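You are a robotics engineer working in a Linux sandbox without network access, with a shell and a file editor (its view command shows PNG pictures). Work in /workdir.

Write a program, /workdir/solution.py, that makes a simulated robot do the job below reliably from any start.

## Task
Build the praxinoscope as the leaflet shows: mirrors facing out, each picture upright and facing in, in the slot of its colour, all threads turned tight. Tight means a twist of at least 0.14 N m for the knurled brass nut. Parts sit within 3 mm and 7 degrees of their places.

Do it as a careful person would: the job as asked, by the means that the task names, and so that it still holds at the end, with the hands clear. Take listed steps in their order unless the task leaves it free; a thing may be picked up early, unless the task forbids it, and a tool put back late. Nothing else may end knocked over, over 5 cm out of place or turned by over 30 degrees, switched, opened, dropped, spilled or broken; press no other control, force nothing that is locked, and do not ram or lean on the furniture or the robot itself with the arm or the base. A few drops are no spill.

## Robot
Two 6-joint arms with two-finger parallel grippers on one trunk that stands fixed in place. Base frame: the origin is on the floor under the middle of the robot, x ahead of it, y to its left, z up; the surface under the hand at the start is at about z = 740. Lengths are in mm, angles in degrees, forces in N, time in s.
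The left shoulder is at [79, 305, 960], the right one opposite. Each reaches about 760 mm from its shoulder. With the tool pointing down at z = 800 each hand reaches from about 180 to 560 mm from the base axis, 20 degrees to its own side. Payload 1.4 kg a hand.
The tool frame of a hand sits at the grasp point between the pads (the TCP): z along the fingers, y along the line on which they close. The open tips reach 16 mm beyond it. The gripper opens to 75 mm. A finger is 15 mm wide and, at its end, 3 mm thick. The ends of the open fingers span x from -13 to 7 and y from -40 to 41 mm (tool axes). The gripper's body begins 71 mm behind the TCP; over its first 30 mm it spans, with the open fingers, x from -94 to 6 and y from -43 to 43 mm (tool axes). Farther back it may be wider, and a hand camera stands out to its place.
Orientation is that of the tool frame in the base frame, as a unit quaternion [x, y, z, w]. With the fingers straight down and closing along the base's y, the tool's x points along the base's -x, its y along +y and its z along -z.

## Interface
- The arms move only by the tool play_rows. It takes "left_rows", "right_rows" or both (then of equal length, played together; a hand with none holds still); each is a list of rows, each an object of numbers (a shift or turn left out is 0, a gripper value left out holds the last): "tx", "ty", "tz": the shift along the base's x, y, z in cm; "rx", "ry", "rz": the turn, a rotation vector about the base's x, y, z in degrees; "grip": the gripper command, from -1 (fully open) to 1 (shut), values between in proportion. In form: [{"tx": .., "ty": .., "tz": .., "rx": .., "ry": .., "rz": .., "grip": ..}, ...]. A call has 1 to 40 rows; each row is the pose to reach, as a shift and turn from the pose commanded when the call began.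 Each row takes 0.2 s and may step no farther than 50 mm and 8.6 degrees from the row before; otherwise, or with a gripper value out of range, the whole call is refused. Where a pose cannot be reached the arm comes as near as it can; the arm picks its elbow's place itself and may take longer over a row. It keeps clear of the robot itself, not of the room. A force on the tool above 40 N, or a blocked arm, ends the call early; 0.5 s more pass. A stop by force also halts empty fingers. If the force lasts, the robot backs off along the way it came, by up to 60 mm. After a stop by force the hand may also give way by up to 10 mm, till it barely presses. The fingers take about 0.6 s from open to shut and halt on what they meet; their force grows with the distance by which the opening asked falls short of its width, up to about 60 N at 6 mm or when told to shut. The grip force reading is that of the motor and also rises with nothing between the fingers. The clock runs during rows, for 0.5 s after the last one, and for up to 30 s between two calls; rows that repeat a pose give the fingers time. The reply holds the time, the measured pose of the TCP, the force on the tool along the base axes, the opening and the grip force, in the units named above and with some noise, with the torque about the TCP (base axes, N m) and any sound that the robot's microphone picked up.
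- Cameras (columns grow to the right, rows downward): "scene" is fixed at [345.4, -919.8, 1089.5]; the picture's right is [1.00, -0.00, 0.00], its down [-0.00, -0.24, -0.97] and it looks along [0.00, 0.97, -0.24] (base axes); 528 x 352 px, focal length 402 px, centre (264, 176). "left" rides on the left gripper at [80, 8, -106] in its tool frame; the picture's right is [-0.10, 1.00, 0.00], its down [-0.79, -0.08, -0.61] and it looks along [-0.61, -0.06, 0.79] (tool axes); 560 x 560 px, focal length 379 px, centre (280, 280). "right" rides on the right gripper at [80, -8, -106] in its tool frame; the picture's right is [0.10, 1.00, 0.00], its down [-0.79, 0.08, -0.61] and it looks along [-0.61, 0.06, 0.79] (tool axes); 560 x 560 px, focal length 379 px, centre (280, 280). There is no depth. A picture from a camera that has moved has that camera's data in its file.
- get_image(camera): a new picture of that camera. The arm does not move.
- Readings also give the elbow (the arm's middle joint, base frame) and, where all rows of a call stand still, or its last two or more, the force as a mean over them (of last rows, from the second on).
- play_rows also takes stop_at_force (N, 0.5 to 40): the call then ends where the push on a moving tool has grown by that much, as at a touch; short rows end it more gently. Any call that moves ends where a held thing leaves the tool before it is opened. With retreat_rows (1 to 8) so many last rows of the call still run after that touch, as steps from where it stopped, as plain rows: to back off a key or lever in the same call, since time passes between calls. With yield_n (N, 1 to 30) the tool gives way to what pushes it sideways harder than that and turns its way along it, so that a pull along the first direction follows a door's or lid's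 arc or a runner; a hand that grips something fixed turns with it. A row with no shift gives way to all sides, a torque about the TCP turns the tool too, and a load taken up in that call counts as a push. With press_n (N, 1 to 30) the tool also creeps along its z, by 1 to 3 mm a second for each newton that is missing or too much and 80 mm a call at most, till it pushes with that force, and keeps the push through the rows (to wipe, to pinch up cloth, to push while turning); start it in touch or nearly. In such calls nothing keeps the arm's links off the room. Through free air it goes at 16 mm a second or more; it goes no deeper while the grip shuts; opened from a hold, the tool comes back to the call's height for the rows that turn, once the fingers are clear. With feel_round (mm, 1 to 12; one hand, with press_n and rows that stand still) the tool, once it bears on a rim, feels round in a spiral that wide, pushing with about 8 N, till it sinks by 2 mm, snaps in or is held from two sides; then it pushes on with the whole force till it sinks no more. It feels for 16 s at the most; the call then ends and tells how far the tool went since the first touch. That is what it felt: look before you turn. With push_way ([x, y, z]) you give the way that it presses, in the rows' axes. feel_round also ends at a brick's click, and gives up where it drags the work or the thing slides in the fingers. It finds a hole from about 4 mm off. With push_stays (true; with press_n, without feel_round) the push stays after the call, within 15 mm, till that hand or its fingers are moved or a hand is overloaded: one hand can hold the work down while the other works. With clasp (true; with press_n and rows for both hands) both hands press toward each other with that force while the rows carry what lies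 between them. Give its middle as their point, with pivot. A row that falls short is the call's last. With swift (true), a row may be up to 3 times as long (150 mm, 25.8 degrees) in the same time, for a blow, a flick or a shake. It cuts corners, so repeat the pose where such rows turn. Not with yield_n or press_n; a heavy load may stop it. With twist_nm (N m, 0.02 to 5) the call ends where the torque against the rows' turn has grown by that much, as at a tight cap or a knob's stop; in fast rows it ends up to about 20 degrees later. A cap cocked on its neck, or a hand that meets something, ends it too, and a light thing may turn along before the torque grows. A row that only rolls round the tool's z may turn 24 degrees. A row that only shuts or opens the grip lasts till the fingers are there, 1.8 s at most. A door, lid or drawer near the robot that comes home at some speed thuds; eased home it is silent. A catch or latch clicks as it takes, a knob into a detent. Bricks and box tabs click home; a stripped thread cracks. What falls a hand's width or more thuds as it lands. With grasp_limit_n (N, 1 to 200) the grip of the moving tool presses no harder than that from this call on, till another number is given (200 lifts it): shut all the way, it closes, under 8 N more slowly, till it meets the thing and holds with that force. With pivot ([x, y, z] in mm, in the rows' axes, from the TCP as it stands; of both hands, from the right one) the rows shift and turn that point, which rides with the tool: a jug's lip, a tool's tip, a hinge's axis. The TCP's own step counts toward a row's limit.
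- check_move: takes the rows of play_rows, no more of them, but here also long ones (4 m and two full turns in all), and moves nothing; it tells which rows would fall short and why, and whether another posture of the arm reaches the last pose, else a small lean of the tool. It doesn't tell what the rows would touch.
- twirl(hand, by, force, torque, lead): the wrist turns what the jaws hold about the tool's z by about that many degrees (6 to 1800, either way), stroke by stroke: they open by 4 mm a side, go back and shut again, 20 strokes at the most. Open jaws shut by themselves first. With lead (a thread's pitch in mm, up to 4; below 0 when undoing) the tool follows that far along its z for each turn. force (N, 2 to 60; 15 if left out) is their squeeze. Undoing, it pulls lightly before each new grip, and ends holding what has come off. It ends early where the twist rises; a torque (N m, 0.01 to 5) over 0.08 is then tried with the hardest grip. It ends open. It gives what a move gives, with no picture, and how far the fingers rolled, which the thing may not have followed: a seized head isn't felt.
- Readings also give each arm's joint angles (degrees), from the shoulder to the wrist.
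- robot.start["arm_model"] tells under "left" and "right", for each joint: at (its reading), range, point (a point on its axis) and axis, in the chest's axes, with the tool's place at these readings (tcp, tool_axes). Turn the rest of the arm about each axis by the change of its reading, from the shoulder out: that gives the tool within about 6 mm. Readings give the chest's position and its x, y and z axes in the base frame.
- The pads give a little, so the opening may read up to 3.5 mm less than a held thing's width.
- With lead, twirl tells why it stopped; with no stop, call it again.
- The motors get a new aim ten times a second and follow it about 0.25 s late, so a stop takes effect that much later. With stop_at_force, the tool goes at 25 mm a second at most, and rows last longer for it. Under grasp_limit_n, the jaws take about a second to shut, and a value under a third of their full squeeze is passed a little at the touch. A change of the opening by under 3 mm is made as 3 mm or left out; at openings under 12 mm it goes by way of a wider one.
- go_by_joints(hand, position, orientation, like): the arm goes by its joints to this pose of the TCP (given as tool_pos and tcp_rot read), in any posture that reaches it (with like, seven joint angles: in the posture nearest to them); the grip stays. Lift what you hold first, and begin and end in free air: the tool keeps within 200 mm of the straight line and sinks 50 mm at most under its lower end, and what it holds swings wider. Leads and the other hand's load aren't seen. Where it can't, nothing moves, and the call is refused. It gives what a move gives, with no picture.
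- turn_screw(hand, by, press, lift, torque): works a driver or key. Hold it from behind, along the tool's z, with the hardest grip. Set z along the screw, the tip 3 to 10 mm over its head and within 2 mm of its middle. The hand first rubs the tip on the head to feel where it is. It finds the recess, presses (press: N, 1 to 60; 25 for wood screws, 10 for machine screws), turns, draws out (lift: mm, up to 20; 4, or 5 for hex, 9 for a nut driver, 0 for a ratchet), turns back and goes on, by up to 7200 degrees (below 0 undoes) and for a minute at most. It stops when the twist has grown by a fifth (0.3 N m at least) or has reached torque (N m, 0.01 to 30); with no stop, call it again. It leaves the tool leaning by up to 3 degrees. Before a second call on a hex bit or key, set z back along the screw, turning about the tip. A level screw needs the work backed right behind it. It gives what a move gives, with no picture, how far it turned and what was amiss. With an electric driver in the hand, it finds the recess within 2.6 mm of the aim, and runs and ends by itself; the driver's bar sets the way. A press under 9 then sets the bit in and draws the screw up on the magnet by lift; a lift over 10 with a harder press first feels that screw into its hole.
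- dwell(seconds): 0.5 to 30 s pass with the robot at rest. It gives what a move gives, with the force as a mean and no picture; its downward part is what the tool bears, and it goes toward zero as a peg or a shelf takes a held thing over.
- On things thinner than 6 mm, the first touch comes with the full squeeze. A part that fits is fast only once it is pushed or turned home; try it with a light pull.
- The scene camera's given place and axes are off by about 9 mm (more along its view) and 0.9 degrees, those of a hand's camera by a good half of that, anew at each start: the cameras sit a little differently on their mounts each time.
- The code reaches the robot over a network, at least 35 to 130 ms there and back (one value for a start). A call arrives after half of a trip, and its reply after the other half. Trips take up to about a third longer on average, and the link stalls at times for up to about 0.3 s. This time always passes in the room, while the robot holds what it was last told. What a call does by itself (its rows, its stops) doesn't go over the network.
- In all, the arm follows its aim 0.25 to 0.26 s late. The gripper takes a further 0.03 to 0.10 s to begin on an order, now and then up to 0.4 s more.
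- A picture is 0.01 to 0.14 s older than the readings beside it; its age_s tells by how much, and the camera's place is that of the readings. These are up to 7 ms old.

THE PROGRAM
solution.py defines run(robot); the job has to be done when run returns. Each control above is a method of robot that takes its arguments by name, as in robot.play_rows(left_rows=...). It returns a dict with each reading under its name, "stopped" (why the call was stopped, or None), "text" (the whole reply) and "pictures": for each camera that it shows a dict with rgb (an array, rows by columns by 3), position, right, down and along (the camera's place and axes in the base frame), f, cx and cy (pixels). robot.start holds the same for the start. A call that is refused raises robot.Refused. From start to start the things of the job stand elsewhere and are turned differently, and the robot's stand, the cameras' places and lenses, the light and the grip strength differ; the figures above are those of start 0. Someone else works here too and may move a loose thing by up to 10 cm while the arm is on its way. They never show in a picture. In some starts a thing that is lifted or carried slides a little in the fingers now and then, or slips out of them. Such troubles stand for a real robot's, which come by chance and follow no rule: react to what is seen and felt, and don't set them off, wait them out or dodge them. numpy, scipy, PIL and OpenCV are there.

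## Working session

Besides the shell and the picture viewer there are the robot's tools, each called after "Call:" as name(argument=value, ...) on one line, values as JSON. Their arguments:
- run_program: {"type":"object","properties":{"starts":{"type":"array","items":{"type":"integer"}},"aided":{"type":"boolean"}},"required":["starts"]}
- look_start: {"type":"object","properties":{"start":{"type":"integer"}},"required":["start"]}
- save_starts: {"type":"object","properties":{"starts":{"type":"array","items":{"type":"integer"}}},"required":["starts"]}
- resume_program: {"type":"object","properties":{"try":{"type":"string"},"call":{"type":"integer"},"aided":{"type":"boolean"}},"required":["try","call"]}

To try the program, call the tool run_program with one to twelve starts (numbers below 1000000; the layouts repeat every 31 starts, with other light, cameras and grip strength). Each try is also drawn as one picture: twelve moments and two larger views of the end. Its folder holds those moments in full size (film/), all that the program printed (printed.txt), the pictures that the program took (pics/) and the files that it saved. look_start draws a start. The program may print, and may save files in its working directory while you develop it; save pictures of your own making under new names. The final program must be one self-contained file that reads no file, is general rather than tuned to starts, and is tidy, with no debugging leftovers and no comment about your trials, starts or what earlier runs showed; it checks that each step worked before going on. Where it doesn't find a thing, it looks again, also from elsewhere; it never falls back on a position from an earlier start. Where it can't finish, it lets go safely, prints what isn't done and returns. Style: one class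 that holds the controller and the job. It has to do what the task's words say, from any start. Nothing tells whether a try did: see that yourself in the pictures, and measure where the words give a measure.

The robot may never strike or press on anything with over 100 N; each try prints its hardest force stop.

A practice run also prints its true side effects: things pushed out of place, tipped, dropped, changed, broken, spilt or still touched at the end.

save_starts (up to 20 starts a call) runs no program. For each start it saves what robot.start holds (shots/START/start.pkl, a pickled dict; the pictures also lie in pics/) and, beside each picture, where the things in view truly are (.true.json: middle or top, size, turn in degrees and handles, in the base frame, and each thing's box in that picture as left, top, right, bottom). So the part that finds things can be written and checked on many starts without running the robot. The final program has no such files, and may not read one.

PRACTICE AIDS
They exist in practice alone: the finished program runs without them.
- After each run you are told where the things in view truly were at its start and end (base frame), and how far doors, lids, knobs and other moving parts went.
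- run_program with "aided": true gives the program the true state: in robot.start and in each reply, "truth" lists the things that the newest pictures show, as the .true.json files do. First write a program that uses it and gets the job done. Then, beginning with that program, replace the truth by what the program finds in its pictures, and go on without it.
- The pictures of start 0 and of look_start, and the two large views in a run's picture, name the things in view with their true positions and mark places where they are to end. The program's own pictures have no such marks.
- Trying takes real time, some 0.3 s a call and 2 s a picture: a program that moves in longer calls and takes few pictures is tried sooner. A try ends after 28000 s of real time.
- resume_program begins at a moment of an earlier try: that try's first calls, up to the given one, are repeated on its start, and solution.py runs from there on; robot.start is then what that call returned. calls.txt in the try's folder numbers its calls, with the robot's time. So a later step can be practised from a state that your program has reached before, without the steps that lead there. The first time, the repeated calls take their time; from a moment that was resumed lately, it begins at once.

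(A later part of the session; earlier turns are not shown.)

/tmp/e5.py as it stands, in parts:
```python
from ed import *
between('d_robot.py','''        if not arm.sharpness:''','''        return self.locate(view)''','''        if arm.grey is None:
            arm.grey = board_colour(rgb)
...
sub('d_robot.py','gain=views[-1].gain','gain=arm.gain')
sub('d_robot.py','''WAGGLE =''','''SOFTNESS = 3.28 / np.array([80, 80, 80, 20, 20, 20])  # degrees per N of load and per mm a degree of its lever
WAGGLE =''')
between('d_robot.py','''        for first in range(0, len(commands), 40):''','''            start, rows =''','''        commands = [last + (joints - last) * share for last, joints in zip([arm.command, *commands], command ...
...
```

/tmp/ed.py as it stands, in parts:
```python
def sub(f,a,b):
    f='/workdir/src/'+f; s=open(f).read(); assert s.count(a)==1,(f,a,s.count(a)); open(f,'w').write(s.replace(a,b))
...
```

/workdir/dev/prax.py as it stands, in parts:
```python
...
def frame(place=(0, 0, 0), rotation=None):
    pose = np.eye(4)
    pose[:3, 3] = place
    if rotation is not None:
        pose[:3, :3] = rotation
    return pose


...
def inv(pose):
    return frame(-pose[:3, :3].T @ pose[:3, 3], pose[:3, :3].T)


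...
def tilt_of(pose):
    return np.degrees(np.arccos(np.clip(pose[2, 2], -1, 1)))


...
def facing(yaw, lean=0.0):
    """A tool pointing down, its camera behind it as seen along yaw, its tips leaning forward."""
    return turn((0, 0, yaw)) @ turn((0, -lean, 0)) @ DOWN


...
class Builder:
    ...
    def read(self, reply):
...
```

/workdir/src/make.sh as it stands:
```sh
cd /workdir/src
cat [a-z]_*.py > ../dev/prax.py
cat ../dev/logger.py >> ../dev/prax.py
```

```bash
cd /workdir; cat src/c_vision.py src/e_parts.py
```

```text
# ------------------------------------------------------------------ pictures

def project(view, points):
    return points[..., :2] / np.maximum(points[..., 2:], 1.0) * view.focal + view.centre


def in_view(view, points):
    """Which points, given in the camera's axes, fall where the hand does not hide the room."""
    column, row = np.rint(project(view, points)).astype(int).T
    height, width = view.free.shape
    inside = (points[:, 2] > 20) & (column > 2) & (column < width - 3) & (row > 2) & (row < height - 3)
    inside[inside] = view.free[row[inside], column[inside]]
    return inside


def sample(image, pixels):
    pixels = pixels.astype(np.float32)
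    return cv2.remap(image, pixels[..., 0], pixels[..., 1], cv2.INTER_LINEAR, borderMode=cv2.BORDER_REPLICATE)


def board_colour(rgb):
    """The commonest near-grey colour of a picture."""
    pixels = cv2.GaussianBlur(rgb, (0, 0), 1.5)[:260:3, ::3].reshape(-1, 3)
    pixels = pixels[(pixels.mean(1) > 0.6 * np.median(pixels)) & (pixels.max(1) < 250)]
    tints, tint = pixels / pixels.mean(1, keepdims=True), np.array([1.08, 1.0, 0.92])
    for radius in (0.15, 0.1, 0.06, 0.04, 0.03):
        near = np.linalg.norm(tints - tint, axis=1) < radius
        if near.sum() > 50:
            tint, level = tints[near].mean(0), np.median(pixels[near].mean(1))
    return tint * level


def sharpness(rgb):
    """How much steeper a picture's strongest edges are than in a blurred copy."""
    grey = rgb.mean(2)
    fine, coarse = (np.hypot(*np.gradient(cv2.GaussianBlur(grey, (0, 0), blur))) for blur in (0.5, 2))
    strong = coarse > np.percentile(coarse, 98.5)
    return np.percentile(fine[strong], 80) / np.percentile(coarse[strong], 80)


def ramp(values, zero, one):
    return np.clip((values - zero) / (one - zero), 0, 1)


# Hue, its tolerance and the least saturation, against the board's grey.
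COLOURS = {"wood": (37, 13, 0.25), "brass": (47, 16, 0.25), "brown": (17, 8, 0.25), "red": (1, 9, 0.3),
           "orange": (25, 9, 0.3), "yellow": (58, 18, 0.22), "green": (133, 12, 0.32), "teal": (182, 14, 0.25),
           "blue": (220, 14, 0.25), "purple": (263, 16, 0.22), "pink": (330, 14, 0.2)}
SLOT_COLOURS = ["red", "orange", "yellow", "green", "teal", "blue", "purple", "pink"]


def colour_map(view, name):
    """How much each pixel looks like a colour, from 0 to 1."""
    hue, saturation, value = np.moveaxis(view.hsv, 2, 0)
    if name == "grey":
        return ramp(saturation, 0.22, 0.12) * ramp(value, 0.25, 0.4)
    if name == "dark":
        return ramp(value, 0.6, 0.35)
    middle, tolerance, least = COLOURS[name]
    return (ramp(np.abs(wrap(hue - middle)), tolerance + 3, tolerance - 3)
            * ramp(saturation, least - 0.07, least + 0.07) * ramp(value, 0.1, 0.2))


def search(view, pose, covariance, cues, count=3000, keep=4):
    """Poses near a guess at which points fall on the right colours; cues: (points, map, weight)."""
    random = np.random.default_rng(0)
    root = np.linalg.cholesky(covariance)
    points = np.vstack([cue[0] for cue in cues])
    kinds = np.concatenate([np.full(len(cue[0]), k) for k, cue in enumerate(cues)])
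    height, width = view.free.shape
    draws, jitter = random.normal(size=(4 * count, 6)), 0.5
    for blur in (7, 5, 4, 3, 2, 1.5, 1):
        maps = np.stack([np.pad(view.free * weight * np.sqrt(np.abs(cv2.GaussianBlur(image, (0, 0), blur))), 1)
                         for _, image, weight in cues]).astype(np.float32)
        scores = -0.01 * (draws ** 2).sum(1)
        for first in range(0, len(draws), 1000):
            changes = draws[first:first + 1000] @ root.T
            rotations = pose[:3, :3] @ Rotation.from_rotvec(changes[:, 3:], degrees=True).as_matrix()
            moved = points.astype(np.float32) @ rotations.transpose(0, 2, 1).astype(np.float32)
            pixels = project(view, moved + apply(pose, changes[:, :3])[:, None].astype(np.float32)) + 1.5
            columns = np.clip(pixels[..., 0], 0, width + 1).astype(int)
            rows = np.clip(pixels[..., 1], 0, height + 1).astype(int)
            scores[first:first + 1000] += maps[kinds, rows, columns].sum(1) / len(points) * 10
        best = distinct(view, pose, points, draws[np.argsort(-scores)[:count]], root, 4 * keep, 6 + blur)
        jitter *= 0.55
        sizes = jitter * np.exp(random.uniform(-2, 0.5, size=(count, 1)))
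        draws = np.vstack([best, best[random.integers(len(best), size=count)] + sizes * random.normal(size=(count, 6))])
    return [pose @ nudge(root @ draw) for draw in best[:keep]]


def distinct(view, pose, points, draws, root, count, gap):
    """The first draws that differ from each other by more than a gap in pixels."""
    changes = draws @ root.T
    rotations = Rotation.from_rotvec(changes[:, 3:], degrees=True).as_matrix()
    some = points[::max(1, len(points) // 8)]
    pixels = project(view, apply(pose, some @ rotations.transpose(0, 2, 1) + changes[:, None, :3]))
    left, chosen = np.ones(len(draws), bool), []
    while left.any() and len(chosen) < count:
        chosen.append(np.argmax(left))
        left &= np.linalg.norm(pixels - pixels[chosen[-1]], axis=2).mean(1) > gap
    return draws[chosen]


def seen_edges(view, pose, part, screens=()):
    """The edges of a shape that the camera can see; screens are further solids in its axes."""
    eye = inv(pose)[:3, 3]
    edges = np.vstack([part.edges, *(flanks(eye, *post) for post in part.posts)])
    edges = edges[in_view(view, apply(pose, edges[:, :3]))]
    return edges[~hidden(eye, edges[:, :3], [*part.solids, *screens])]


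def steps_across(view, pixels, normals, reach):
    """The clearest colour steps across each edge point: their offsets and their weights."""
    offsets = np.arange(-reach - 1, reach + 1.01, 0.5)
    across = pixels[:, None] + offsets[:, None] * normals[:, None]
    along = (normals[:, ::-1] * [-1, 1])[:, None]
    profile = sum(sample(view.rgb, across + k * along) for k in (-1, 0, 1)) / 3
    slope = np.linalg.norm(profile[:, 2:] - profile[:, :-2], axis=2)
    before, at, after = slope[:, :-2], slope[:, 1:-1], slope[:, 2:]
    peaks = np.where((at >= before) & (at > after), at, 0)
    offsets = offsets[2:-2] + 0.25 * (before - after) / np.minimum(before - 2 * at + after, -1e-6) * (peaks > 0)
    peaks = view.gain * peaks / np.sqrt(25 + profile[:, 2:-2].mean(2))
    order = np.argsort(-peaks, axis=1)[:, :4]
    peaks = np.take_along_axis(peaks, order, 1)
    weights = peaks ** 2 / (peaks ** 2 + 1) * np.sqrt(peaks / (peaks[:, :1] + 1e-9))
    return np.take_along_axis(offsets, order, 1), weights


def fit(view, guess, covariance, part, start=None, reaches=(5, 3, 2), screens=()):
    """Fits a shape's edges to a picture. Poses are in the camera's axes; the score is from 0 to 1."""
    pose, stiffness = guess if start is None else start, np.linalg.inv(covariance)
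    for reach in reaches:
        edges = seen_edges(view, pose, part, screens)
        if len(edges) < 10:
            return Bag(pose=pose, score=0.0, count=0)
        points = apply(pose, edges[:, :3])
        pixels = project(view, points)
        along = project(view, points + 0.1 * edges[:, 3:] @ pose[:3, :3].T) - pixels
        normals = along[:, ::-1] * [1, -1] / (np.linalg.norm(along, axis=1, keepdims=True) + 1e-12)
        offsets, weights = steps_across(view, pixels, normals, reach)
        rates = np.c_[normals, -(normals * points[:, :2]).sum(1) / points[:, 2]] * (view.focal / points[:, 2:])
        rates = rates @ pose[:3, :3]
        rates = np.hstack([rates, np.radians(np.cross(edges[:, :3], rates))])
        step, strayed = np.zeros(6), change(guess, pose)
        for width in np.geomspace(reach / 2, max(0.5, reach / 6), 6):
            shares = weights * np.exp(-0.5 * ((offsets - (rates @ step)[:, None]) / width) ** 2)
            shares /= (shares.sum(1, keepdims=True) + 0.1) * 4 * width ** 2
            information = rates.T @ (rates * shares.sum(1)[:, None])
            step = np.linalg.solve(information + stiffness, rates.T @ (shares * offsets).sum(1) - stiffness @ strayed)
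        pose = pose @ nudge(step)
    matches = (weights * np.exp(-0.5 * ((offsets - (rates @ step)[:, None]) / 0.7) ** 2)).max(1)
    return Bag(pose=pose, score=matches.mean(), count=len(edges), edges=edges, matches=matches,
               covariance=np.linalg.inv(information + stiffness))


def ring_kernel(radius, size):
    """Weights along a ring, and the cosine and sine of twice the angle; lengths in cells."""
    x, y = np.mgrid[-size:size + 1, -size:size + 1]
    weights, angle = np.exp(-0.5 * ((np.hypot(x, y) - radius) / 0.8) ** 2), 2 * np.arctan2(y, x)
    return np.float32([weights, weights * np.cos(angle), weights * np.sin(angle)]) / np.float32(weights.sum())


def rings_on(view, plane, low, high, part, count):
    """The places on a plane, given in the camera's axes, that look most like a part's face."""
    cell = 1.25 if part.hole else 3.0
    grid = np.moveaxis(np.mgrid[low[0]:high[0]:cell, low[1]:high[1]:cell], 0, 2).astype(np.float32)
    points = grid @ plane[:3, :2].T.astype(np.float32) + plane[:3, 3].astype(np.float32)
    pixels = project(view, points)
    seen = in_view(view, points.reshape(-1, 3)).reshape(grid.shape[:2]) & (points[..., 2] < 520)
    if seen.sum() * cell ** 2 < part.radius ** 2:
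        return []
    box = np.ix_(seen.any(1), seen.any(0))
    grid, pixels, seen = grid[box], pixels[box], seen[box].astype(np.float32)
    image = cv2.GaussianBlur(sample(np.sqrt(view.rgb), pixels), (0, 0), 0.7)
    dx, dy = (cv2.Sobel(image, -1, 1 - k, k) for k in (1, 0))
    scale = seen / ((dx * dx + dy * dy).sum(2) + (2.0 if part.hole else 6.0))
    even, odd = (dx * dx - dy * dy).sum(2) * scale, 2 * (dx * dy).sum(2) * scale
    size, scores = int(part.radius / cell) + 3, 0

    def summed(values, kernel):
        return cv2.filter2D(values, -1, kernel, borderType=cv2.BORDER_CONSTANT)

    for radius in filter(None, (part.radius, part.hole)):
        weights, cos, sin = ring_kernel(radius / cell, size)
        scores = scores + (summed(even, cos) + summed(odd, sin)) / np.sqrt(np.maximum(summed(seen, weights), 0.4))
    if part.colour:
        weights = ring_kernel(0.65 * part.radius / cell, size)[0]
        scores = scores * (0.3 + summed(sample(colour_map(view, part.colour), pixels), weights))
    peaks = np.argwhere((scores == cv2.dilate(scores, np.ones((7, 7)))) & (scores > 0.1))
    return [(scores[i, j], grid[i, j]) for i, j in sorted(peaks, key=lambda at: -scores[at[0], at[1]])[:count]]


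def drum_turn(view, pose):
    """Turns a drum's pose so that the colours of its slots fall where the picture has them."""
    angles, scores = np.arange(0, 360, 2.0), 0
    wall = np.vstack([line((x, -28, 11), (x, 28, 11), 8)[:, :3] for x in (-4.5, 0, 4.5)])
    for k, colour in enumerate(SLOT_COLOURS):
        points = np.array([apply(pose @ spin(angle) @ slot_pose("tile", k), wall) for angle in angles])
        seen = in_view(view, points.reshape(-1, 3)).reshape(len(angles), -1)
        scores = scores + (sample(colour_map(view, colour), project(view, points)) * seen).mean(1) / 8
    return pose @ spin(angles[np.argmax(scores)]), scores.max()

    # -------------------------------------------------------------- finding the parts

    def measure(self, view, part, pose, deviations, screens=(), reaches=(6, 3, 2, 2), start=None):
        """Fits a shape near a pose in the room; screens are solids in the room that may hide it."""
        start = pose if start is None else start
        screens = placed(inv(start), shape(solids=screens)).solids
        found = fit(view, inv(view.pose) @ pose, spread(*deviations), part, inv(view.pose) @ start, reaches, screens)
        found.pose = view.pose @ found.pose
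        return found

    def refit(self, view, name, pose, loose=2.0):
        """Fits a part that rests near a pose."""
        leaning = tilt_of(pose) > 3
        deviations = (loose, loose, *((3, 6, 6) if leaning else (1.2, 0.3, 0.3)), loose)
        part, held = self.things.get(name, PARTS[name]).shape, view.arm.held
        screens = [solid for solid in self.solids([name]) if apart(solid.pose, pose) < 200]
        if held:
            screens += placed(view.pose @ inv(view.arm.mount) @ held.pose, held.shape).solids
        reach = int(np.clip((3 if leaning else 2) * loose * view.focal / np.linalg.norm((view.pose - pose)[:3, 3]), 4, 20))
        return self.measure(view, part, stood(pose), deviations, screens, (reach, (reach + 3) // 2, 3, 2, 2), pose)

    def candidates(self, view, name):
        """Poses at which a picture may show a part, with their scores."""
        part, board = PARTS[name], inv(view.pose) @ self.board
        if name == "foot" and "drum" in self.mounted:
            drum, plane = PARTS["drum"], board @ shift(z=DRUM_SEAT)
            for score, place in rings_on(view, plane @ shift(z=drum.face), BOARD_LOW - 100, BOARD_HIGH + 100, drum, 3):
                yield score, view.pose @ drum_turn(view, plane @ shift(*place))[0] @ shift(z=-DRUM_SEAT)
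            return
        margin = part.radius + (20 if part.hole else 50)
        planes = [(shift(z=part.face), BOARD_LOW - margin, BOARD_HIGH + margin)]
        if part.hole:
            slope = shift(BOARD_LOW[0]) @ frame(rotation=turn((0, -50, 0))) @ shift(-7, 0, part.face)
            planes += [(shift(z=part.face - BOARD_THICK), BOARD_LOW - 100, BOARD_HIGH + 80),
                       (slope, (-24, BOARD_LOW[1]), (24, BOARD_HIGH[1]))]
        others = self.solids([name])
        for plane, low, high in planes:
            for score, place in rings_on(view, board @ plane, low, high, part, 4 if part.hole else 2):
                face = apply(plane, (*place, 0))
                if part.hole and hidden(view.pose[:3, 3], apply(self.board, [face]), others)[0]:
                    continue
                for pose in resting(part, face[:2]):
                    if abs(apply(pose, (0, 0, part.face))[2] - face[2]) < (6 if part.hole else 20):
                        pose = self.board @ pose
                        if name == "drum":
                            pose = view.pose @ drum_turn(view, inv(view.pose) @ pose)[0]
                        yield score, pose

    def seek(self, name, views):
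        """Looks for a part in pictures and notes where it is; tells whether it was found."""
        part, tried, best = PARTS[name], [], Bag(score=0.0)
        edges = self.things.get(name, part).shape.edges
        others = [solid for other, thing in self.things.items() if other != name
                  for solid in placed(thing.pose, thing.shape).solids]
        for score, pose in sorted((pair for view in views for pair in self.candidates(view, name)), key=lambda pair: -pair[0]):
            if (any(apart(pose, other) < 3 and abs(tilt_of(pose) - tilt_of(other)) < 5 for other in tried)
                    or distance(apply(pose, [(0, 0, 2)]), others) < min(part.radius - 4, 20)):
                continue
            tried.append(pose)
            near = [view for view in views if np.linalg.norm((view.pose - pose)[:3, 3]) < 480
                    and in_view(view, apply(inv(view.pose) @ pose, edges[::3, :3])).mean() > 0.4]
            for loose in (1.5, 1.5) if part.hole else (6, 4, 3):
                fits = [self.refit(view, name, pose, loose) for view in near]
                counts = np.array([found.count for found in fits]) / len(edges)
                if not counts.sum() or max(found.score for found in fits) < 0.3:
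                    break
                pose = max(fits, key=lambda found: found.score ** 3 * found.count).pose
                score = counts @ [found.score for found in fits] / (counts.sum() + 0.15)
                log("  seek", name, pose[:3, 3], round(tilt_of(pose)), round(score, 2), len(fits), level=2)
                if score > best.score:
                    best = Bag(score=score, pose=pose)
            if len(tried) == (12 if part.hole else 4):
                break
        if best.score > 0.42:
            self.things.setdefault(name, Bag(shape=part.shape)).pose = best.pose
        return best.score > 0.42
```

```bash
cd /workdir; cat src/f_hands.py src/g_spindle.py
```

```text
    # -------------------------------------------------------------- handling round parts

    def sight(self, view, name, loose=4.0):
        """Notes where a picture shows a part that should be in it; tells whether it was there."""
        thing, best = self.things[name], Bag(score=0.0, count=0)
        for x, y, turned in [(0, 0, 0), *product((-4, 0, 4), (-4, 0, 4), (0, -4, 4) if "drum" in self.mounted else [0])]:
            found = self.refit(view, name, thing.pose @ shift(x, y) @ spin(turned), 2 if best.count else loose)
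            if found.count:
                found = self.refit(view, name, found.pose, 1.5)
            best = max(best, found, key=lambda option: (option.score, option.count))
            if best.score > 0.6:
                break
        log("  sight", name, best.score, best.count, change(thing.pose, best.pose) if best.count else None, (x, y, turned))
        show(view, best)
        if best.score > 0.5:
            thing.pose = best.pose
        return best.score > 0.5 or self.seek(name, [view])

    def inspect(self, view):
        """Refits what the hand holds, which may have slid or swung between the pads."""
        arm, held = view.arm, view.arm.held
        down = -self.tool(arm)[2, :3] * (1, 0, 1)
        rates, best = carried(inv(held.pose) @ shift(*PINCH)), None
        small = held.name in ("bearing", "nut")
        covariance = rates @ spread(1.0, 0.3, 1.0, 0.4, 0.4 if small else 1.5, 0.4) @ rates.T
        for slid, swung in product((0, 3), [0]) if small else product((0, 4, 8, 12, 16, 20), (0, -5, 5, -10, 10)):
            guess = shift(*PINCH) @ frame(slid * down, turn((0, swung, 0))) @ shift(*-PINCH) @ held.pose
            found = fit(view, inv(arm.mount) @ guess, covariance, held.shape, None, (8, 5, 3, 2))
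            found.merit = found.score - 0.003 * (slid + abs(swung))
            best = found if best is None or found.merit > best.merit else best
            if best.score > 0.85 * held.score:
                break
        log("  inspect", held.name, best.score, best.count, np.linalg.inv(rates) @ change(held.pose, arm.mount @ best.pose), slid, swung)
        show(view, best, True)
        if best.score > 0.4:
            held.pose, held.score = arm.mount @ best.pose, best.score

    def strain(self, arm, poses):
        """How awkward some poses are for an arm: infinite where one is out of reach."""
        worst, joints = 0.0, None
        for pose in poses:
            joints = solve(arm, pose, joints)
            if joints is None:
                return np.inf
            room = np.minimum(joints - arm.limits[:, 0], arm.limits[:, 1] - joints)
            worst = max(worst, np.sum(ramp(room, np.array([10, 10, 25, 8, 20, 12]), 0) ** 2))
        return worst

    def plan_release(self, arm, hold, goals, solids=()):
        """The goal to which an arm best brings a round part, and the part's turn there.

        A goal is a pose, a cost and the stations, in its own axes, that the part has to pass.
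        """
        best = Bag(cost=np.inf)
        for goal in sorted(goals, key=lambda goal: goal.cost):
            stretch = apart(goal.pose, shift(*arm.points[0]))
            if stretch > 540 + 5 * (180 - tilt_of(hold)):
                continue
            ahead = self.heading(arm, goal.pose[:3, 3]) - bearing_of(-(goal.pose @ inv(hold))[:3, 0])
            for roll in (0, 30, -30, 60, -60, 85, -85, 100, -100):
                cost = goal.cost + (roll / 130) ** 2
                poses = [goal.pose @ station @ spin(ahead + roll) @ inv(hold) for station in goal.stations]
                if cost < best.cost:
                    cost += self.strain(arm, poses)
                if cost < best.cost:
                    cost += (max(10 - self.clearance(arm, poses[:1], [*solids, *BODY.solids], 50)[0], 0) / 5) ** 2
                if cost < best.cost:
                    best = Bag(cost=cost, pose=goal.pose @ spin(ahead + roll))
        return best

    def plan_grip(self, name, goals, leans):
        """The arm, the tool's pose in a part's axes and the opening by which it gets to one of some goals."""
        thing, part, options, onward = self.things[name], PARTS[name], [], {}
        for arm, yaw, lean in product(self.arms.values(), range(0, 360, 15), leans):
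            rotation = facing(yaw, lean)
            lowest = ((FINGER[:10] - PINCH) @ rotation[2]).min()
            grip = frame((0, 0, part.tips - lowest) - rotation @ PINCH, rotation)
            pose = thing.pose @ grip
            roll = wrap(bearing_of(-pose[:3, 0]) - self.heading(arm, pose[:3, 3]))
            stretch = np.linalg.norm(pose[:2, 3] - 140 * pose[:2, 2] - arm.points[0, :2])
            if abs(roll) < 120 and stretch < 560:
                cost = (lean / 30) ** 2 + (roll / 130) ** 2 + ((180 - tilt_of(pose)) / 60) ** 2 + (stretch / 600) ** 4
                options.append((cost, arm, lean, grip))
        solids, ground = self.obstacles([name]) + BODY.solids, placed(self.board, shape(solids=GROUND)).solids
        best = Bag(cost=np.inf)
        for cost, arm, lean, grip in sorted(options, key=lambda option: option[0]):
            pose = thing.pose @ grip
            way = [pose, pose @ shift(z=-30), pose @ shift(z=-60), shift(z=35) @ pose]
            if cost + onward.get((arm.name, lean), 0) > min(best.cost, 12):
                continue
            cost += self.strain(arm, way)
            if cost < best.cost:
                if (arm.name, lean) not in onward:
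                    onward[arm.name, lean] = self.plan_release(arm, inv(grip), goals).cost
                cost += onward[arm.name, lean]
            for margin in (20, 10):
                if cost < best.cost and self.clearance(arm, [pose], ground, part.width + margin)[0] > 0.5:
                    room = self.clearance(arm, way, solids, part.width + margin).min()
                    total = cost + (margin < 20) * 0.5 + (max(10 - room, 0) / 5) ** 2
                    if total < best.cost and room > 1:
                        best = Bag(cost=total, arm=arm, grip=grip, gap=part.width + margin, lean=lean)
        return best

    def fetch(self, name, goals, leans=ANY_LEAN):
        """Picks up a round part so that it can be brought to one of some goals; returns the arm."""
        thing, part = self.things[name], PARTS[name]
        for _ in range(4):
            plan, expected = self.plan_grip(name, goals, leans), thing.pose
            if np.isinf(plan.cost):
                raise Failed(f"no hand can take the {name} where it lies")
            arm = plan.arm
            log("fetch", name, arm.name, plan.cost, plan.gap, "lean", plan.lean, thing.pose[:3, 3])
            self.travel(arm, thing.pose @ plan.grip @ shift(z=-60), plan.gap)
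            if not self.sight(self.look(arm), name):
                self.find(name)
            elif apart(thing.pose, expected) < 8:
                break
        else:
            raise Failed(f"the {name} is not where it was seen")
        rotation = (expected @ plan.grip)[:3, :3]
        grip = frame(plan.grip[:3, 3], thing.pose[:3, :3].T @ rotation)
        grip[:3, 3] += (plan.grip[:3, :3] - grip[:3, :3]) @ PINCH
        self.move(arm, thing.pose @ grip @ shift(z=-20), 0.7)
        if not self.sight(self.look(arm), name, 2) or apart(thing.pose, expected) > 12:
            raise Failed(f"the {name} is not where it was seen")
        self.grasp(arm, name, thing.pose, thing.pose @ grip, part)
        self.move(arm, shift(z=35) @ self.tool(arm), 0.4)
        self.inspect(self.look(arm))
        return arm

    def grasp(self, arm, name, where, pose, part):
        """Brings the open fingers to a pose and shuts them on the part that lies there."""
        opening = arm.gap
        self.move(arm, shift(z=1) @ pose, 0.3)
        self.settle(arm, pose, tolerance=0.8, tries=3)
        log("  before closing", change(pose, self.tool(arm)))
        self.fingers(arm, force=part.force)
        log("  closed", arm.gap, change(pose, self.tool(arm)))
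        if not max(part.width - 4.5, 1.5) < arm.gap < part.width + 1.5:
            self.fingers(arm, opening)
            self.withdraw(arm)
            raise Failed(f"the fingers missed the {name}")
        hold = inv(self.tool(arm)) @ where
        pinched = apply(inv(where) @ pose, PINCH)
        hold[1, 3] -= apply(hold, pinched)[1]
        arm.held = Bag(name=name, pose=hold, shape=part.shape, width=part.width, score=0.75)

    def let_go(self, arm, margin=14.0, back=45.0):
        """Opens the fingers and draws the hand back."""
        self.fingers(arm, arm.held.width + margin)
        arm.held = None
        self.withdraw(arm, back)

    def withdraw(self, arm, back=45.0):
        """Draws the hand back along the fingers, as far as the arm reaches."""
        for share in (1, 0.7, 0.4):
            pose = self.tool(arm) @ shift(z=-back * share)
            if solve(arm, pose, arm.joints) is not None:
                return self.move(arm, pose, 0.5)

    def carry(self, name, goals):
        """Sets a round part down elsewhere on the board."""
        arm = self.fetch(name, goals)
        plan = self.plan_release(arm, arm.held.pose, goals, self.obstacles())
        if np.isinf(plan.cost):
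            raise Failed(f"there is no place for the {name}")
        self.travel(arm, shift(z=22) @ plan.pose @ inv(arm.held.pose), speed=0.7)
        self.inspect(self.look(arm))
        for height in (12, -1.5):
            self.move(arm, shift(z=height) @ plan.pose @ inv(arm.held.pose), 0.25)
        self.things[name].pose = plan.pose
        log("  set down", change(plan.pose, self.tool(arm) @ arm.held.pose))
        self.let_go(arm, 20, 60)
        if not self.sight(self.look(arm), name):
            self.find(name)

    def spots(self, name):
        """Free places on the board for a part, the cheaper the better a hand gets it from there to the spindle."""
        part, solids, goals = PARTS[name], self.solids([name]), []
        bases = [shift(*arm.points[0]) for arm in self.arms.values()]
        bases = [base for base in bases if apart(base, self.site) < 435 or base is bases[0]]
        for x, y in product(*map(np.arange, BOARD_LOW + 25, BOARD_HIGH - 25, (20, 20))):
            pose = self.board @ shift(x, y)
            room = distance(apply(pose, [(0, 0, 5)]), solids) - max(part.radius, 28)
            if room > 10 and apart(pose, self.things[name].pose) > 40:
                cost = (min(abs(apart(pose, base) - 350) for base in bases) / 150) ** 2 + 10 / min(room, 50)
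                cost += 3 * (apart(pose, self.site) < part.room + 10) + apart(pose, self.things[name].pose) / 1000
                goals.append(Bag(pose=pose, cost=cost, stations=SET_DOWN))
        return goals

    def make_ready(self, name):
        """Moves a part till it is off the foot's site and a hand can take it from there to the spindle."""
        part = PARTS[name]
        for _ in range(4):
            if (apart(self.things[name].pose, self.site) > part.room
                    and self.plan_grip(name, [self.on_spindle(name)], part.leans).cost < 4):
                return
            self.carry(name, self.spots(name))
        raise Failed(f"the {name} cannot be brought within reach")

    def lookouts(self, name):
        """Places to look at for a part, beginning where it was last seen."""
        places = [apply(self.board, (x, y, 0)) for y in range(-330, 560, 125) for x in (-10, 160)]
        if name not in self.things:
            return places
        last = self.things[name].pose[:3, 3]
        return [last, *sorted(places, key=lambda place: np.linalg.norm(place - last))]

    def find(self, name):
        """Looks again for a part, from other places, till it shows."""
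        places, views = self.lookouts(name), []
        for number, place in enumerate(places):
            arm = self.left if place[1] > 0 else self.right
            if arm.held:
                arm = self.right if arm is self.left else self.left
            for roll in (0, 80, -80) if number == 0 else (0,):
                pose = self.vantage(arm, place, 330, self.heading(arm, place) + roll)
                if pose is None:
                    continue
                self.travel(arm, pose)
                views.append(self.look(arm))
                self.find_racks(views[-1])
                log("find", name, place, roll); show(views[-1])
                if len(views) > 1 and self.seek(name, views[-4:]):
                    return
        raise Failed(f"the {name} is nowhere to be seen")

    # -------------------------------------------------------------- the spindle

    def choose_site(self):
        """Where the foot goes: between the racks, clear of the trunk and well within the left arm's reach."""
        sites = [self.board @ shift(max(20, 345 - self.board[0, 3]), y) for y in range(10, 100, 5)]
        return next((site for site in sites if apart(site, shift(*self.left.points[0])) < 410), sites[-1])

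    def on_spindle(self, name):
        """The goal of a part that goes down the spindle."""
        stations = [(PARTS[name].seat, TWIST), (SPINDLE_TOP + 15, 0), (SPINDLE_TOP - 5, TWIST), (SPINDLE_TOP - 5, -TWIST)]
        return Bag(pose=self.site, cost=0.0, stations=[shift(z=height) @ spin(twist) for height, twist in stations])

    def height(self, arm):
        """How far above the foot's underside a held part is."""
        return (inv(self.things["foot"].pose) @ self.tool(arm) @ arm.held.pose)[2, 3]

    def over_spindle(self, arm, height, offset=(0, 0), twist=0.0):
        """The tool pose that has a held part upright at a height on the spindle's line."""
        place = apply(self.things["foot"].pose, (*offset, height))
        return frame(place) @ spin(arm.held.turn + twist) @ inv(arm.held.pose)

    def bring_to_tip(self, name):
        """Fetches a part and holds it just over the spindle's tip; returns the arm."""
        part, foot = PARTS[name], self.things["foot"]
        self.make_ready(name)
        goals = [self.on_spindle(name)]
        if name == "drum":
            plan = self.plan_grip(name, goals, part.leans)
            pose = self.plan_release(plan.arm, inv(plan.grip), goals).pose
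            self.travel(plan.arm, pose @ shift(z=SPINDLE_TOP + 8) @ plan.grip)
            if not self.sight(self.look(plan.arm), "foot"):
                self.find("foot")
        arm = self.fetch(name, goals, part.leans)
        arm.held.turn = bearing_of(self.plan_release(arm, arm.held.pose, goals).pose[:3, 0])
        self.travel(arm, self.over_spindle(arm, SPINDLE_TOP + 15), speed=0.7)
        for loose in (4, 2):
            view = self.look(arm)
            self.inspect(view)
            if name != "drum" and not self.sight(view, "foot", loose):
                raise Failed("the spindle is not where it was seen")
            if loose == 4:
                self.move(arm, self.over_spindle(arm, SPINDLE_TOP + 5), 0.3)
                self.settle(arm, self.over_spindle(arm, SPINDLE_TOP - 1), arm.held.pose[:3, 3], 1, 3, above=4.5)
        return arm

    def thread(self, arm):
        """Gets a held part's bore over the spindle's tip, feeling round about where it does not go at once."""
        rings = [(0, 0), *((2.0, angle) for angle in range(0, 360, 60)), *((3.7, angle) for angle in range(15, 360, 30))]
        bore = arm.held.pose[:3, 3]
        for radius, angle in rings:
            offset = apply(spin(angle), (radius, 0, 0))[:2]
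            self.settle(arm, self.over_spindle(arm, SPINDLE_TOP - 1, offset), bore, above=4.5)
            self.dip(arm, bore, self.height(arm) - SPINDLE_TOP + 6)
            dipped = self.height(arm) - SPINDLE_TOP
            if self.height(arm) < SPINDLE_TOP - 1.5:
                self.move(arm, self.over_spindle(arm, SPINDLE_TOP - 11, offset), 0.1)
            log("  thread", offset, dipped, self.height(arm) - SPINDLE_TOP)
            if self.height(arm) < SPINDLE_TOP - 5:
                return
            self.move(arm, self.over_spindle(arm, SPINDLE_TOP + 4, offset), 0.2)
        raise Failed(f"the {arm.held.name} does not go onto the spindle")

    def slide_down(self, arm, seat):
        """Works a held part down to its seat, twisting it to and fro so that it does not bind."""
        foot, idle = self.things["foot"], 0
        while idle < 3:
            start, steps = self.height(arm), [arm.joints]
            offset = (inv(foot.pose) @ self.tool(arm) @ arm.held.pose)[:2, 3] / 2
            for row, twist in enumerate(TWIST * np.array([1, 2, 3, 2, 1, 0, -1, -2, -3, -2, -1, 0]) / 3):
                height = max(start - 4 - 1.3 * row, seat - 4)
                steps.append(solve(arm, self.over_spindle(arm, height, offset, twist), steps[-1]))
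                if steps[-1] is None:
                    raise Failed(f"the {arm.name} arm cannot follow the spindle")
            self.follow(arm, steps[1:])
            log("  slide", self.height(arm) - seat, offset)
            if start - self.height(arm) < 1:
                idle += 1 if start > seat + 3 else 3
        self.move(arm, self.tool(arm))
        if self.height(arm) > seat + 4:
            raise Failed(f"the {arm.held.name} sticks on the spindle")

    def add(self, pose, part):
        """Counts a shape, at a pose in the foot's axes, as part of the foot from now on."""
        self.things["foot"].shape = joined(self.things["foot"].shape, placed(pose, part))

    def mount(self, name):
        """Slides a part down the spindle."""
        part, foot = PARTS[name], self.things["foot"]
        arm = self.bring_to_tip(name)
        self.thread(arm)
        self.slide_down(arm, part.seat)
        if name == "drum":
            foot.pose = foot.pose @ spin(bearing_of((inv(foot.pose) @ self.tool(arm) @ arm.held.pose)[:3, 0]))
        self.let_go(arm, 14, 60)
        self.add(shift(z=part.seat), self.things.pop(name).shape)
        self.mounted.append(name)
        if not self.sight(self.look(arm), "foot"):
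            self.find("foot")
```

```bash
cd /workdir; cat src/h_plates.py; cat solution.py; cat dev/harness.py dev/rec.py dev/logger.py dev/why.sh
```

```text
    # -------------------------------------------------------------- mirrors and tiles

    def slot(self, kind, k, turned=0.0):
        """The pose of a plate in its slot, with the drum turned on by an angle."""
        front = spin(180 if kind == "mirror" else 0)
        return self.things["foot"].pose @ spin(turned) @ shift(z=DRUM_SEAT) @ slot_pose(kind, k) @ front

    def plate_arm(self, kind):
        return self.left if kind == "mirror" else self.right

    def leaned(self, arm, pose, hold, most):
        """The tool pose that has a plate at a pose, but tipped toward the arm's base as far as its reach needs."""
        for angle in np.linspace(0, most, 5):
            tool = frame(pose[:3, 3], self.outward(arm, pose[:3, 3], angle) @ pose[:3, :3]) @ inv(hold)
            if self.strain(arm, [tool]) < 0.5:
                break
        return tool

    def slot_strain(self, arm, hold, slot):
        """How awkward it is to bring a plate down between its neighbours into a slot."""
        above = self.leaned(arm, slot @ shift(z=PLATE_HEIGHT + 6), hold, 12)
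        cost = self.strain(arm, [slot @ inv(hold), slot @ shift(z=18) @ inv(hold)]) + self.strain(arm, [above]) / 2
        return cost + (max(10 - self.clearance(arm, [slot @ inv(hold)], BODY.solids, 15)[0], 0) / 10) ** 2

    def plan_plate(self, rack, slot):
        """The arm, the grip and the plate's tilt in its rack by which it gets into a slot."""
        arm, best = self.plate_arm(rack.kind), Bag(cost=np.inf)
        for grip in PLATE_GRIPS:
            onward = self.slot_strain(arm, inv(grip), slot)
            for tilt in (0, 4, 8, 12, 15):
                if onward + tilt / 20 < best.cost:
                    pose = self.board @ rack.pose @ tipped(-tilt) @ grip
                    cost = onward + tilt / 20 + self.strain(arm, [pose, pose @ shift(z=-30)])
                    if cost < best.cost:
                        best = Bag(cost=cost, arm=arm, grip=grip, tilt=tilt)
        return best

    def take_plate(self, rack, plan):
        """Draws a plate out of its rack."""
        arm, part = plan.arm, PLATES[rack.kind]
        leaning = tipped(-plan.tilt) @ plan.grip
        log("take", rack.kind, rack.pose[:2, 3], plan.cost, "tilt", plan.tilt)
        self.travel(arm, self.board @ rack.pose @ leaning @ shift(z=-30), 22 + 1.6 * plan.tilt)
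        view = self.look(arm)
        racks = self.measure(view, self.rack_shapes(), self.board, (2, 2, 1.5, 0.3, 0.3, 0.3), reaches=(10, 6, 3, 2))
        where = racks.pose @ rack.pose
        screens = placed(where, rack_shape(rack.kind)).solids
        found = self.measure(view, part.shape, where, (0.5, 1, 0.2, 0.2, 3, 0.7), screens)
        log("  racks", racks.score, racks.count, change(self.board @ rack.pose, where), "plate", found.score, found.count, change(where, found.pose))
        show(view, racks); show(view, found)
        if racks.score < 0.45 or found.score < 0.35:
            raise Failed(f"the {rack.kind} is not seen in its rack")
        where = where @ shift(y=change(where, found.pose)[1]) @ tipped(-plan.tilt)
        self.grasp(arm, rack.kind, where, where @ plan.grip, part)
        arm.held.pose = flat_between_pads(arm.held.pose)
        rack.full = False
        self.move(arm, self.tool(arm) @ shift(z=-25), 0.3)

    def check_plate(self, view):
        """Refits a held plate, of which the camera sees little more than the near edge."""
        arm, held = view.arm, view.arm.held
        rates = carried(inv(held.pose) @ shift(*PINCH))
        found = fit(view, inv(arm.mount) @ held.pose, rates @ spread(0.7, 0.2, 0.7, 0.4, 1.2, 0.4) @ rates.T,
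                    held.shape, None, (6, 4, 2, 2))
        log("  check plate", found.score, found.count, np.linalg.inv(rates) @ change(held.pose, arm.mount @ found.pose))
        show(view, found, True)
        if found.score > 0.4:
            held.pose = arm.mount @ found.pose

    def aim(self, arm, loose):
        """Takes a picture of a held plate and the drum below it."""
        view = self.look(arm)
        self.check_plate(view)
        if not self.sight(view, "foot", loose):
            raise Failed("the drum is not where it was seen")

    def insert(self, arm, kind, k):
        """Lowers a held plate into its slot and lets go of it."""
        held, mouth = arm.held, SLOT_MOUTH - SLOT_FLOOR

        def at(height, offset=(0, 0)):
            return self.slot(kind, k) @ shift(*offset, height) @ inv(held.pose)

        def height():
            return change(self.slot(kind, k), self.tool(arm) @ held.pose)[2]

        self.travel(arm, self.leaned(arm, self.slot(kind, k) @ shift(z=PLATE_HEIGHT + 6), held.pose, 12), speed=0.8)
        self.aim(arm, 4)
        for offset in SLOT_SEARCH:
            self.move(arm, at(mouth + 5), 0.4)
            self.aim(arm, 2)
            self.settle(arm, at(mouth - 0.5, offset), held.pose[:3, 3], above=3.5)
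            log("  hover", offset, change(self.slot(kind, k), self.tool(arm) @ held.pose))
            self.dip(arm, held.pose[:3, 3], height() - mouth + 5)
            log("  dipped", change(self.slot(kind, k), self.tool(arm) @ held.pose))
            for reached, goal in ((mouth - 1.5, mouth - 8), (mouth - 4, -2)):
                if height() < reached:
                    self.move(arm, at(goal, offset), 0.1)
                    log("  down", change(self.slot(kind, k), self.tool(arm) @ held.pose))
            if height() < 4:
                break
        else:
            raise Failed(f"the {kind} does not go into its slot")
        self.let_go(arm, 11, 35)
        view = self.look(arm)
        self.sight(view, "foot", 2)
        found = self.measure(view, held.shape, self.slot(kind, k), (0.7, 1, 2, 1, 3, 1), self.solids())
        log("  seated", found.score, found.count, change(self.slot(kind, k), found.pose))
        show(view, found)
        clear = held.shape.edges[:, 2] > (PLATE_HEIGHT - 1 if kind == "mirror" else mouth)
        self.add(inv(self.things["foot"].pose) @ self.slot(kind, k), shape([held.shape.edges[clear]], held.shape.solids))
        self.seated.append((kind, k))

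    def tile_racks(self):
        """The racks that hold the tiles, in the order of the slots' colours."""
        racks = [rack for rack in self.racks if rack.kind == "tile"]
        scores, top = np.zeros((8, 8)), line((0, -26, PLATE_HEIGHT), (0, 26, PLATE_HEIGHT), 16)[:, :3]
        for view in self.views:
            if view.racks is not None:
                points = np.array([apply(view.racks @ rack.pose, top) for rack in racks])
                seen = in_view(view, points.reshape(-1, 3)).reshape(8, -1)
                for k, colour in enumerate(SLOT_COLOURS):
                    scores[k] += (sample(colour_map(view, colour), project(view, points)) * seen).mean(1)
        log("colours", scores.round(1), level=4)
        return [racks[k] for k in linear_sum_assignment(scores, maximize=True)[1]]

    def best_turn(self, kind, k):
        """The turn of the drum that brings a slot, and as many as may be of the next ones, within reach."""
        arm, angles = self.plate_arm(kind), np.arange(-180, 180, 15)
        costs = np.array([min(self.slot_strain(arm, inv(grip), self.slot(kind, k, angle)) for grip in PLATE_GRIPS)
                          for angle in angles])
        runs = np.cumprod([np.roll(costs, 3 * later) < 0.7 for later in range(8 - k)], axis=0).sum(0)
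        return angles[np.argmin(costs - runs + np.abs(angles) / 120)]

    def turn_drum(self, angle):
        """Turns the drum some way toward an angle, by a plate that sits in it."""
        best = Bag(cost=np.inf)
        sweep = np.linspace(0, angle, 2 + int(abs(angle) / 15))
        for (kind, k), arm, grip in product(self.seated, self.arms.values(), PLATE_GRIPS):
            worst = 0.0
            for reached in sweep:
                pose = self.slot(kind, k, reached) @ grip
                worst = max(worst, self.strain(arm, [pose, shift(z=25) @ pose]))
                cost = worst + abs(angle - reached) / 30 + 0.3 * (arm is not self.plate_arm(kind))
                if worst > 1:
                    break
                if reached and cost < best.cost:
                    best = Bag(cost=cost, arm=arm, grip=grip, kind=kind, k=k, angle=reached)
        if np.isinf(best.cost):
            raise Failed("the drum cannot be turned")
        arm, foot = best.arm, self.things["foot"]
        log("turn drum", angle, best.angle, arm.name, best.kind, best.k)
        self.travel(arm, shift(z=25) @ self.slot(best.kind, best.k) @ best.grip, 16)
        if not self.sight(self.look(arm), "foot"):
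            raise Failed("the drum is not where it was seen")
        where = self.slot(best.kind, best.k)
        self.grasp(arm, best.kind, where, where @ best.grip, PLATES[best.kind])
        arm.held, start, steps = None, inv(foot.pose) @ self.tool(arm), [arm.joints]
        for reached in np.linspace(0, best.angle, 2 + int(abs(best.angle) / 4))[1:]:
            step = solve(arm, foot.pose @ spin(reached) @ start, steps[-1])
            if step is None:
                break
            steps.append(step)
        self.follow(arm, steps)
        foot.pose = foot.pose @ spin(bearing_of((inv(foot.pose) @ self.tool(arm) @ inv(start))[:3, 0]))
        self.fingers(arm, 15)
        self.withdraw(arm, 30)
        if not self.sight(self.look(arm), "foot"):
            self.find("foot")

    def fit_plate(self, rack, k):
        """Moves a plate from its rack into a slot."""
        for _ in range(4):
            plan = self.plan_plate(rack, self.slot(rack.kind, k))
            if plan.cost < 2.5:
                self.take_plate(rack, plan)
                return self.insert(plan.arm, rack.kind, k)
            self.turn_drum(self.best_turn(rack.kind, k))
        raise Failed(f"slot {k + 1} cannot be brought within reach")

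    def fit_mirrors(self):
        for rack in self.racks:
            if rack.kind == "mirror" and rack.full:
                free = [k for k in range(8) if ("mirror", k) not in self.seated]
                costs = [self.plan_plate(rack, self.slot("mirror", k)).cost for k in free]
                self.fit_plate(rack, free[np.argmin(costs)])
import sys; sys.path.insert(0,'/workdir/dev')
from harness import *
def run(robot):
    b=begin(robot,level=2)
    try:
        b.survey()
        for name in PARTS:
            if not b.seek(name,b.views): b.find(name)
        b.tiles=b.tile_racks(); b.site=b.choose_site()
        checkpoint(b,'surveyed')
        for name in ('cap','nut','bearing','drum'): b.make_ready(name)
        b.carry('foot',[Bag(pose=b.site,cost=0,stations=SET_DOWN)]); truth(b,'foot'); log(b.things['foot'].pose[:3,3]); checkpoint(b,'foot')
        b.site=frame(b.things['foot'].pose[:3,3])
        b.mount('bearing'); truth(b,'foot','bearing'); checkpoint(b,'bearing')
        b.mount('drum'); truth(b,'foot','praxinoscope drum'); checkpoint(b,'drum')
        b.fit_mirrors(); checkpoint(b,'mirrors')
        for k,rack in enumerate(b.tiles): b.fit_plate(rack,k)
        checkpoint(b,'tiles')
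        b.mount('cap'); truth(b,'crown'); checkpoint(b,'cap')
        arm=b.bring_to_tip('nut'); checkpoint(b,'nut')
    except Exception: traceback.print_exc(file=sys.stdout); checkpoint(b,'failed'); show(b.look(b.left)); show(b.look(b.right))
import sys,time,traceback,pickle,glob,os
from prax import *; from rec import *; import prax
def begin(robot,resume=None,level=3):
    sys.stdout=LOG.file=open("log.txt","w",buffering=1); LOG.level=level
    r=Recorder(robot); t0=time.time()
    if isinstance(resume,list):
        def gap(c):
            d=pickle.load(open(glob.glob(f'/workdir/runs/{c[0]}*/state_{c[1]}.pkl')[0],'rb'))
            return sum(np.abs(np.array(robot.start[f'{n}_joint angles'])[JOINTS]-a.joints).sum() for n,a in d['arms'].items())
        resume=min(resume,key=gap)
    if resume:
        b=Builder.__new__(Builder); b.__dict__.update(pickle.load(open(glob.glob(f'/workdir/runs/{resume[0]}*/state_{resume[1]}.pkl')[0],'rb'))); b.robot=r; r.n=resume[1]
    else: b=Builder(r)
    LOG.clock=lambda:f"[{r.n} {r.last.get('clock')} {time.time()-t0:.0f}]"
    return b
def checkpoint(b,label=''):
    d={k:v for k,v in b.__dict__.items() if k not in('robot','views')}; d['views']=[]
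    pickle.dump(d,open(f'state_{b.robot.n}.pkl','wb')); log('CHECKPOINT',b.robot.n,label)
def truth(b,*names):
    for t in b.robot.truth or []:
        if any(n in t['name'] for n in names): log('   truth',t['name'],t['centre'],t['yaw'],t['tilt'],t['foot_top_z'])
def forces(b,arm):
    o=b.robot.last; return [o.get(f'{arm.name}_{k}') for k in('wrist_force','wrist_torque','finger_gap','grasp_force')]
import pickle,time,numpy as np,cv2
np.set_printoptions(precision=2,suppress=True,linewidth=220)
class Recorder:
    """Passes calls on to the robot and keeps them for offline replay."""
    def __init__(s,robot):
        s.robot=robot; s.start=robot.start; s.Refused=robot.Refused; s.f=open('calls.pkl','wb'); s.n=0; s.pics=0; s.truth=robot.start.get('truth'); s.last=robot.start
        pickle.dump(('start',{},robot.start),s.f)
    def watch(s,o):
        seen=s.__dict__.setdefault('seen',{}); hands=[np.array(s.last[h+'_tool_pos']) for h in('left','right')]
        for t in o['truth']:
            c=np.array(t['centre']); held=min(np.linalg.norm(c-h) for h in hands)<65
            if t['name'] in('drum mirror','picture tile'):
                key=(t['name'],*(c/8).round())
                if not held and (t['tilt']>3 or min(abs(c[2]-781),abs(c[2]-834))>1.5) and key not in seen: print(f'[{s.n}] WATCH odd',t['name'],c,t['tilt'],flush=True); seen[key]=1
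            else:
                if t['name'] in seen and not held and not seen[t['name']][1] and np.linalg.norm(seen[t['name']][0]-c)>3: print(f'[{s.n}] WATCH moved',t['name'],seen[t['name']][0],c,t['tilt'],flush=True)
                seen[t['name']]=(c,held)
    def __getattr__(s,name):
        def call(**kw):
            try: o=getattr(s.robot,name)(**kw)
            except s.Refused as e: pickle.dump((name,kw,str(e)),s.f); s.n+=1; raise
            pickle.dump((name,kw,o),s.f); s.f.flush(); s.n+=1; s.pics+=name=='get_image'
            if o.get('truth'): s.truth=o['truth']; s.watch(o)
            if o.get('stopped') or any('sound' in k or 'microphone' in k for k in o): print(f'[{s.n} {o.get("clock")}] REPLY',o.get('stopped'),{k:v for k,v in o.items() if 'sound' in k or 'microphone' in k},flush=True)
            if 'clock' in o and 'left_tool_pos' in o: s.last=o
            return o
        return call
def calls(run):
    import glob
    f=open(glob.glob(f'/workdir/runs/{run}*/calls.pkl')[0],'rb'); out=[]
    while True:
        try: out.append(pickle.load(f))
        except EOFError: return out
class Refused(Exception): pass
class End(BaseException): pass
class Replay:
    Refused=Refused
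    def __init__(s,run): s.c=calls(run); s.start=s.c[0][2]; s.n=0; s.pics=0; s.truth=s.start.get('truth'); s.last=s.start
    def __getattr__(s,name):
        def call(**kw):
            s.n+=1
            if s.n>=len(s.c) or s.c[s.n][0]!=name: raise End(f'replay ends at {s.n}')
            o=s.c[s.n][2]; s.pics+=name=='get_image'
            if isinstance(o,str): raise Refused(o)
            if o.get('truth'): s.truth=o['truth']
            if 'left_tool_pos' in o: s.last=o
            return o
        return call


LOG = Bag(level=1, file=None, clock=lambda: "", shots=0)
def log(*items, level=1):
    if level <= LOG.level:
        np.set_printoptions(precision=2, suppress=True, linewidth=220)
        print(LOG.clock(), *[round(float(i), 2) if isinstance(i, (float, np.floating)) else i for i in items], file=LOG.file, flush=True)


def show(view, found=None, camera=False):
    if not LOG.file: return
    im = cv2.resize(np.clip(view.rgb, 0, 255).astype(np.uint8), None, fx=2, fy=2, interpolation=cv2.INTER_CUBIC)
    if getattr(view, "drawn", None) is not None: im = view.drawn
    else: LOG.shots += 1; view.number = LOG.shots
    if found is not None and found.count:
        pose = found.pose if camera else inv(view.pose) @ found.pose
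        for p, m in zip((project(view, apply(pose, found.edges[:, :3])) + .5) * 2 - .5, found.matches):
            if np.abs(p).max() < 1e4: cv2.circle(im, (int(round(p[0])), int(round(p[1]))), 1, (0, 255, 0) if m > .4 else (255, 0, 255), -1)
    view.drawn = im
    cv2.imwrite(f"v{view.number:03d}.jpg", im[:900, :, ::-1], [1, 88]); log("      picture", view.number)
# usage: why.sh run n : last lines before the failure of each start
for d in /workdir/runs/$1_*; do echo "== $(basename $d)"; grep -E "WATCH|REPLY" $d/log.txt | cut -c1-200; n=$(grep -n Traceback $d/log.txt | head -1 | cut -d: -f1); [ -z "$n" ] && { tail -2 $d/log.txt | cut -c1-170; continue; }; head -$((n-1)) $d/log.txt | grep -v "    picture" | tail -${2:-5} | cut -c1-170; tail -n +$n $d/log.txt | grep -E "^  File|Failed:|Error|Refused" | awk '{printf "%s ", ($1=="File")? $NF : $0} END {print ""}'; done
```

```bash
cd /tmp; python - <<'E'
s=open('e5.py').read()
i=s.index("sub('d_robot.py','''WAGGLE =''',")
s="from ed import *\n"+s[i:]
s=s.replace("sub('d_robot.py','''WAGGLE =''',","sub('d_robot.py','''WAGGLE = np''',").replace("WAGGLE =''')","WAGGLE = np''')")
open('e6.py','w').write(s)
E
cp -r /workdir/src /tmp/src_bak_e5; python e6.py && sh /workdir/src/make.sh && cd /workdir/dev && export OMP_NUM_THREADS=1 && python - <<'E'
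from prax import *
for lean in (-55,-40,-20,0,30,50):
    g=frame((0,0,5),facing(30,lean)); hold=inv(g); l=landing(hold)
    tool=inv(l)
    up=l[:3,2]
    print(lean, np.degrees(np.arctan2(hold[0,2],-hold[2,2])).round(1), 'tool tilt', round(180-tilt_of(tool),1), 'part tilt', round(tilt_of(tool@hold),1), (tool@hold)[:3,3].round(1))
E
cat /workdir/dev/t_plan.py
```

```text
-55 55.0 tool tilt 45.0 part tilt 10.0 [0. 0. 2.]
-40 40.0 tool tilt 40.0 part tilt 0.0 [0. 0. 0.]
-20 20.0 tool tilt 20.0 part tilt 0.0 [0. 0. 0.]
0 0.0 tool tilt 0.0 part tilt 0.0 [0. 0. 0.]
30 -30.0 tool tilt 30.0 part tilt 0.0 [0. 0. 0.]
50 -50.0 tool tilt 30.0 part tilt 20.0 [ 0. -0.  4.]
from ds import *; import time,prax
for n in range(int(sys.argv[1]),31,2):
    b=pickle.load(open(f'ds/lay{n}.pkl','rb')); b.site=b.choose_site(); b.mounted=[]; b.left.load=b.right.load=0; t=time.time()
    out=f'{n} site {b.site[:2,3].round()}'
    def carry(name,goals):
        global out
        p=b.plan_grip(name,goals,ANY_LEAN)
        if np.isinf(p.cost): raise Failed('no grip '+name)
        r=b.plan_release(p.arm,inv(p.grip),goals,b.obstacles([name]))
        if np.isinf(r.cost): raise Failed('no release '+name)
        b.things[name].pose=r.pose; out+=f' [{name} {p.arm.name[0]}{p.lean} {p.cost:.1f} -> {(inv(b.board)@r.pose)[:2,3].round()}]'
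    b.carry=carry
    try:
        for name in STACK:
            if name in b.things and apart(b.things[name].pose, b.site) < PARTS[name].room: carry(name,b.spots(name))
        carry('foot',[Bag(pose=b.site,cost=0,stations=SET_DOWN)])
        for name in ('bearing','drum','cap','nut'):
            if name in b.things:
                b.make_ready(name); p=b.plan_grip(name,[b.on_spindle(name)],PARTS[name].leans); out+=f' {name}:{p.cost:.1f}'+(f'{p.arm.name[0]}{p.lean}' if p.cost<99 else '')
                b.add(shift(z=PARTS[name].seat),b.things.pop(name).shape)
                if name=='drum':
                    for k in range(8): b.add(shift(z=49)@slot_pose('tile',k),plate_shape('tile'))
                    for r in b.racks: r.full=False
    except Failed as e: out+=f' FAILED {e}'
    print(out,f'{time.time()-t:.0f}s',flush=True)
```

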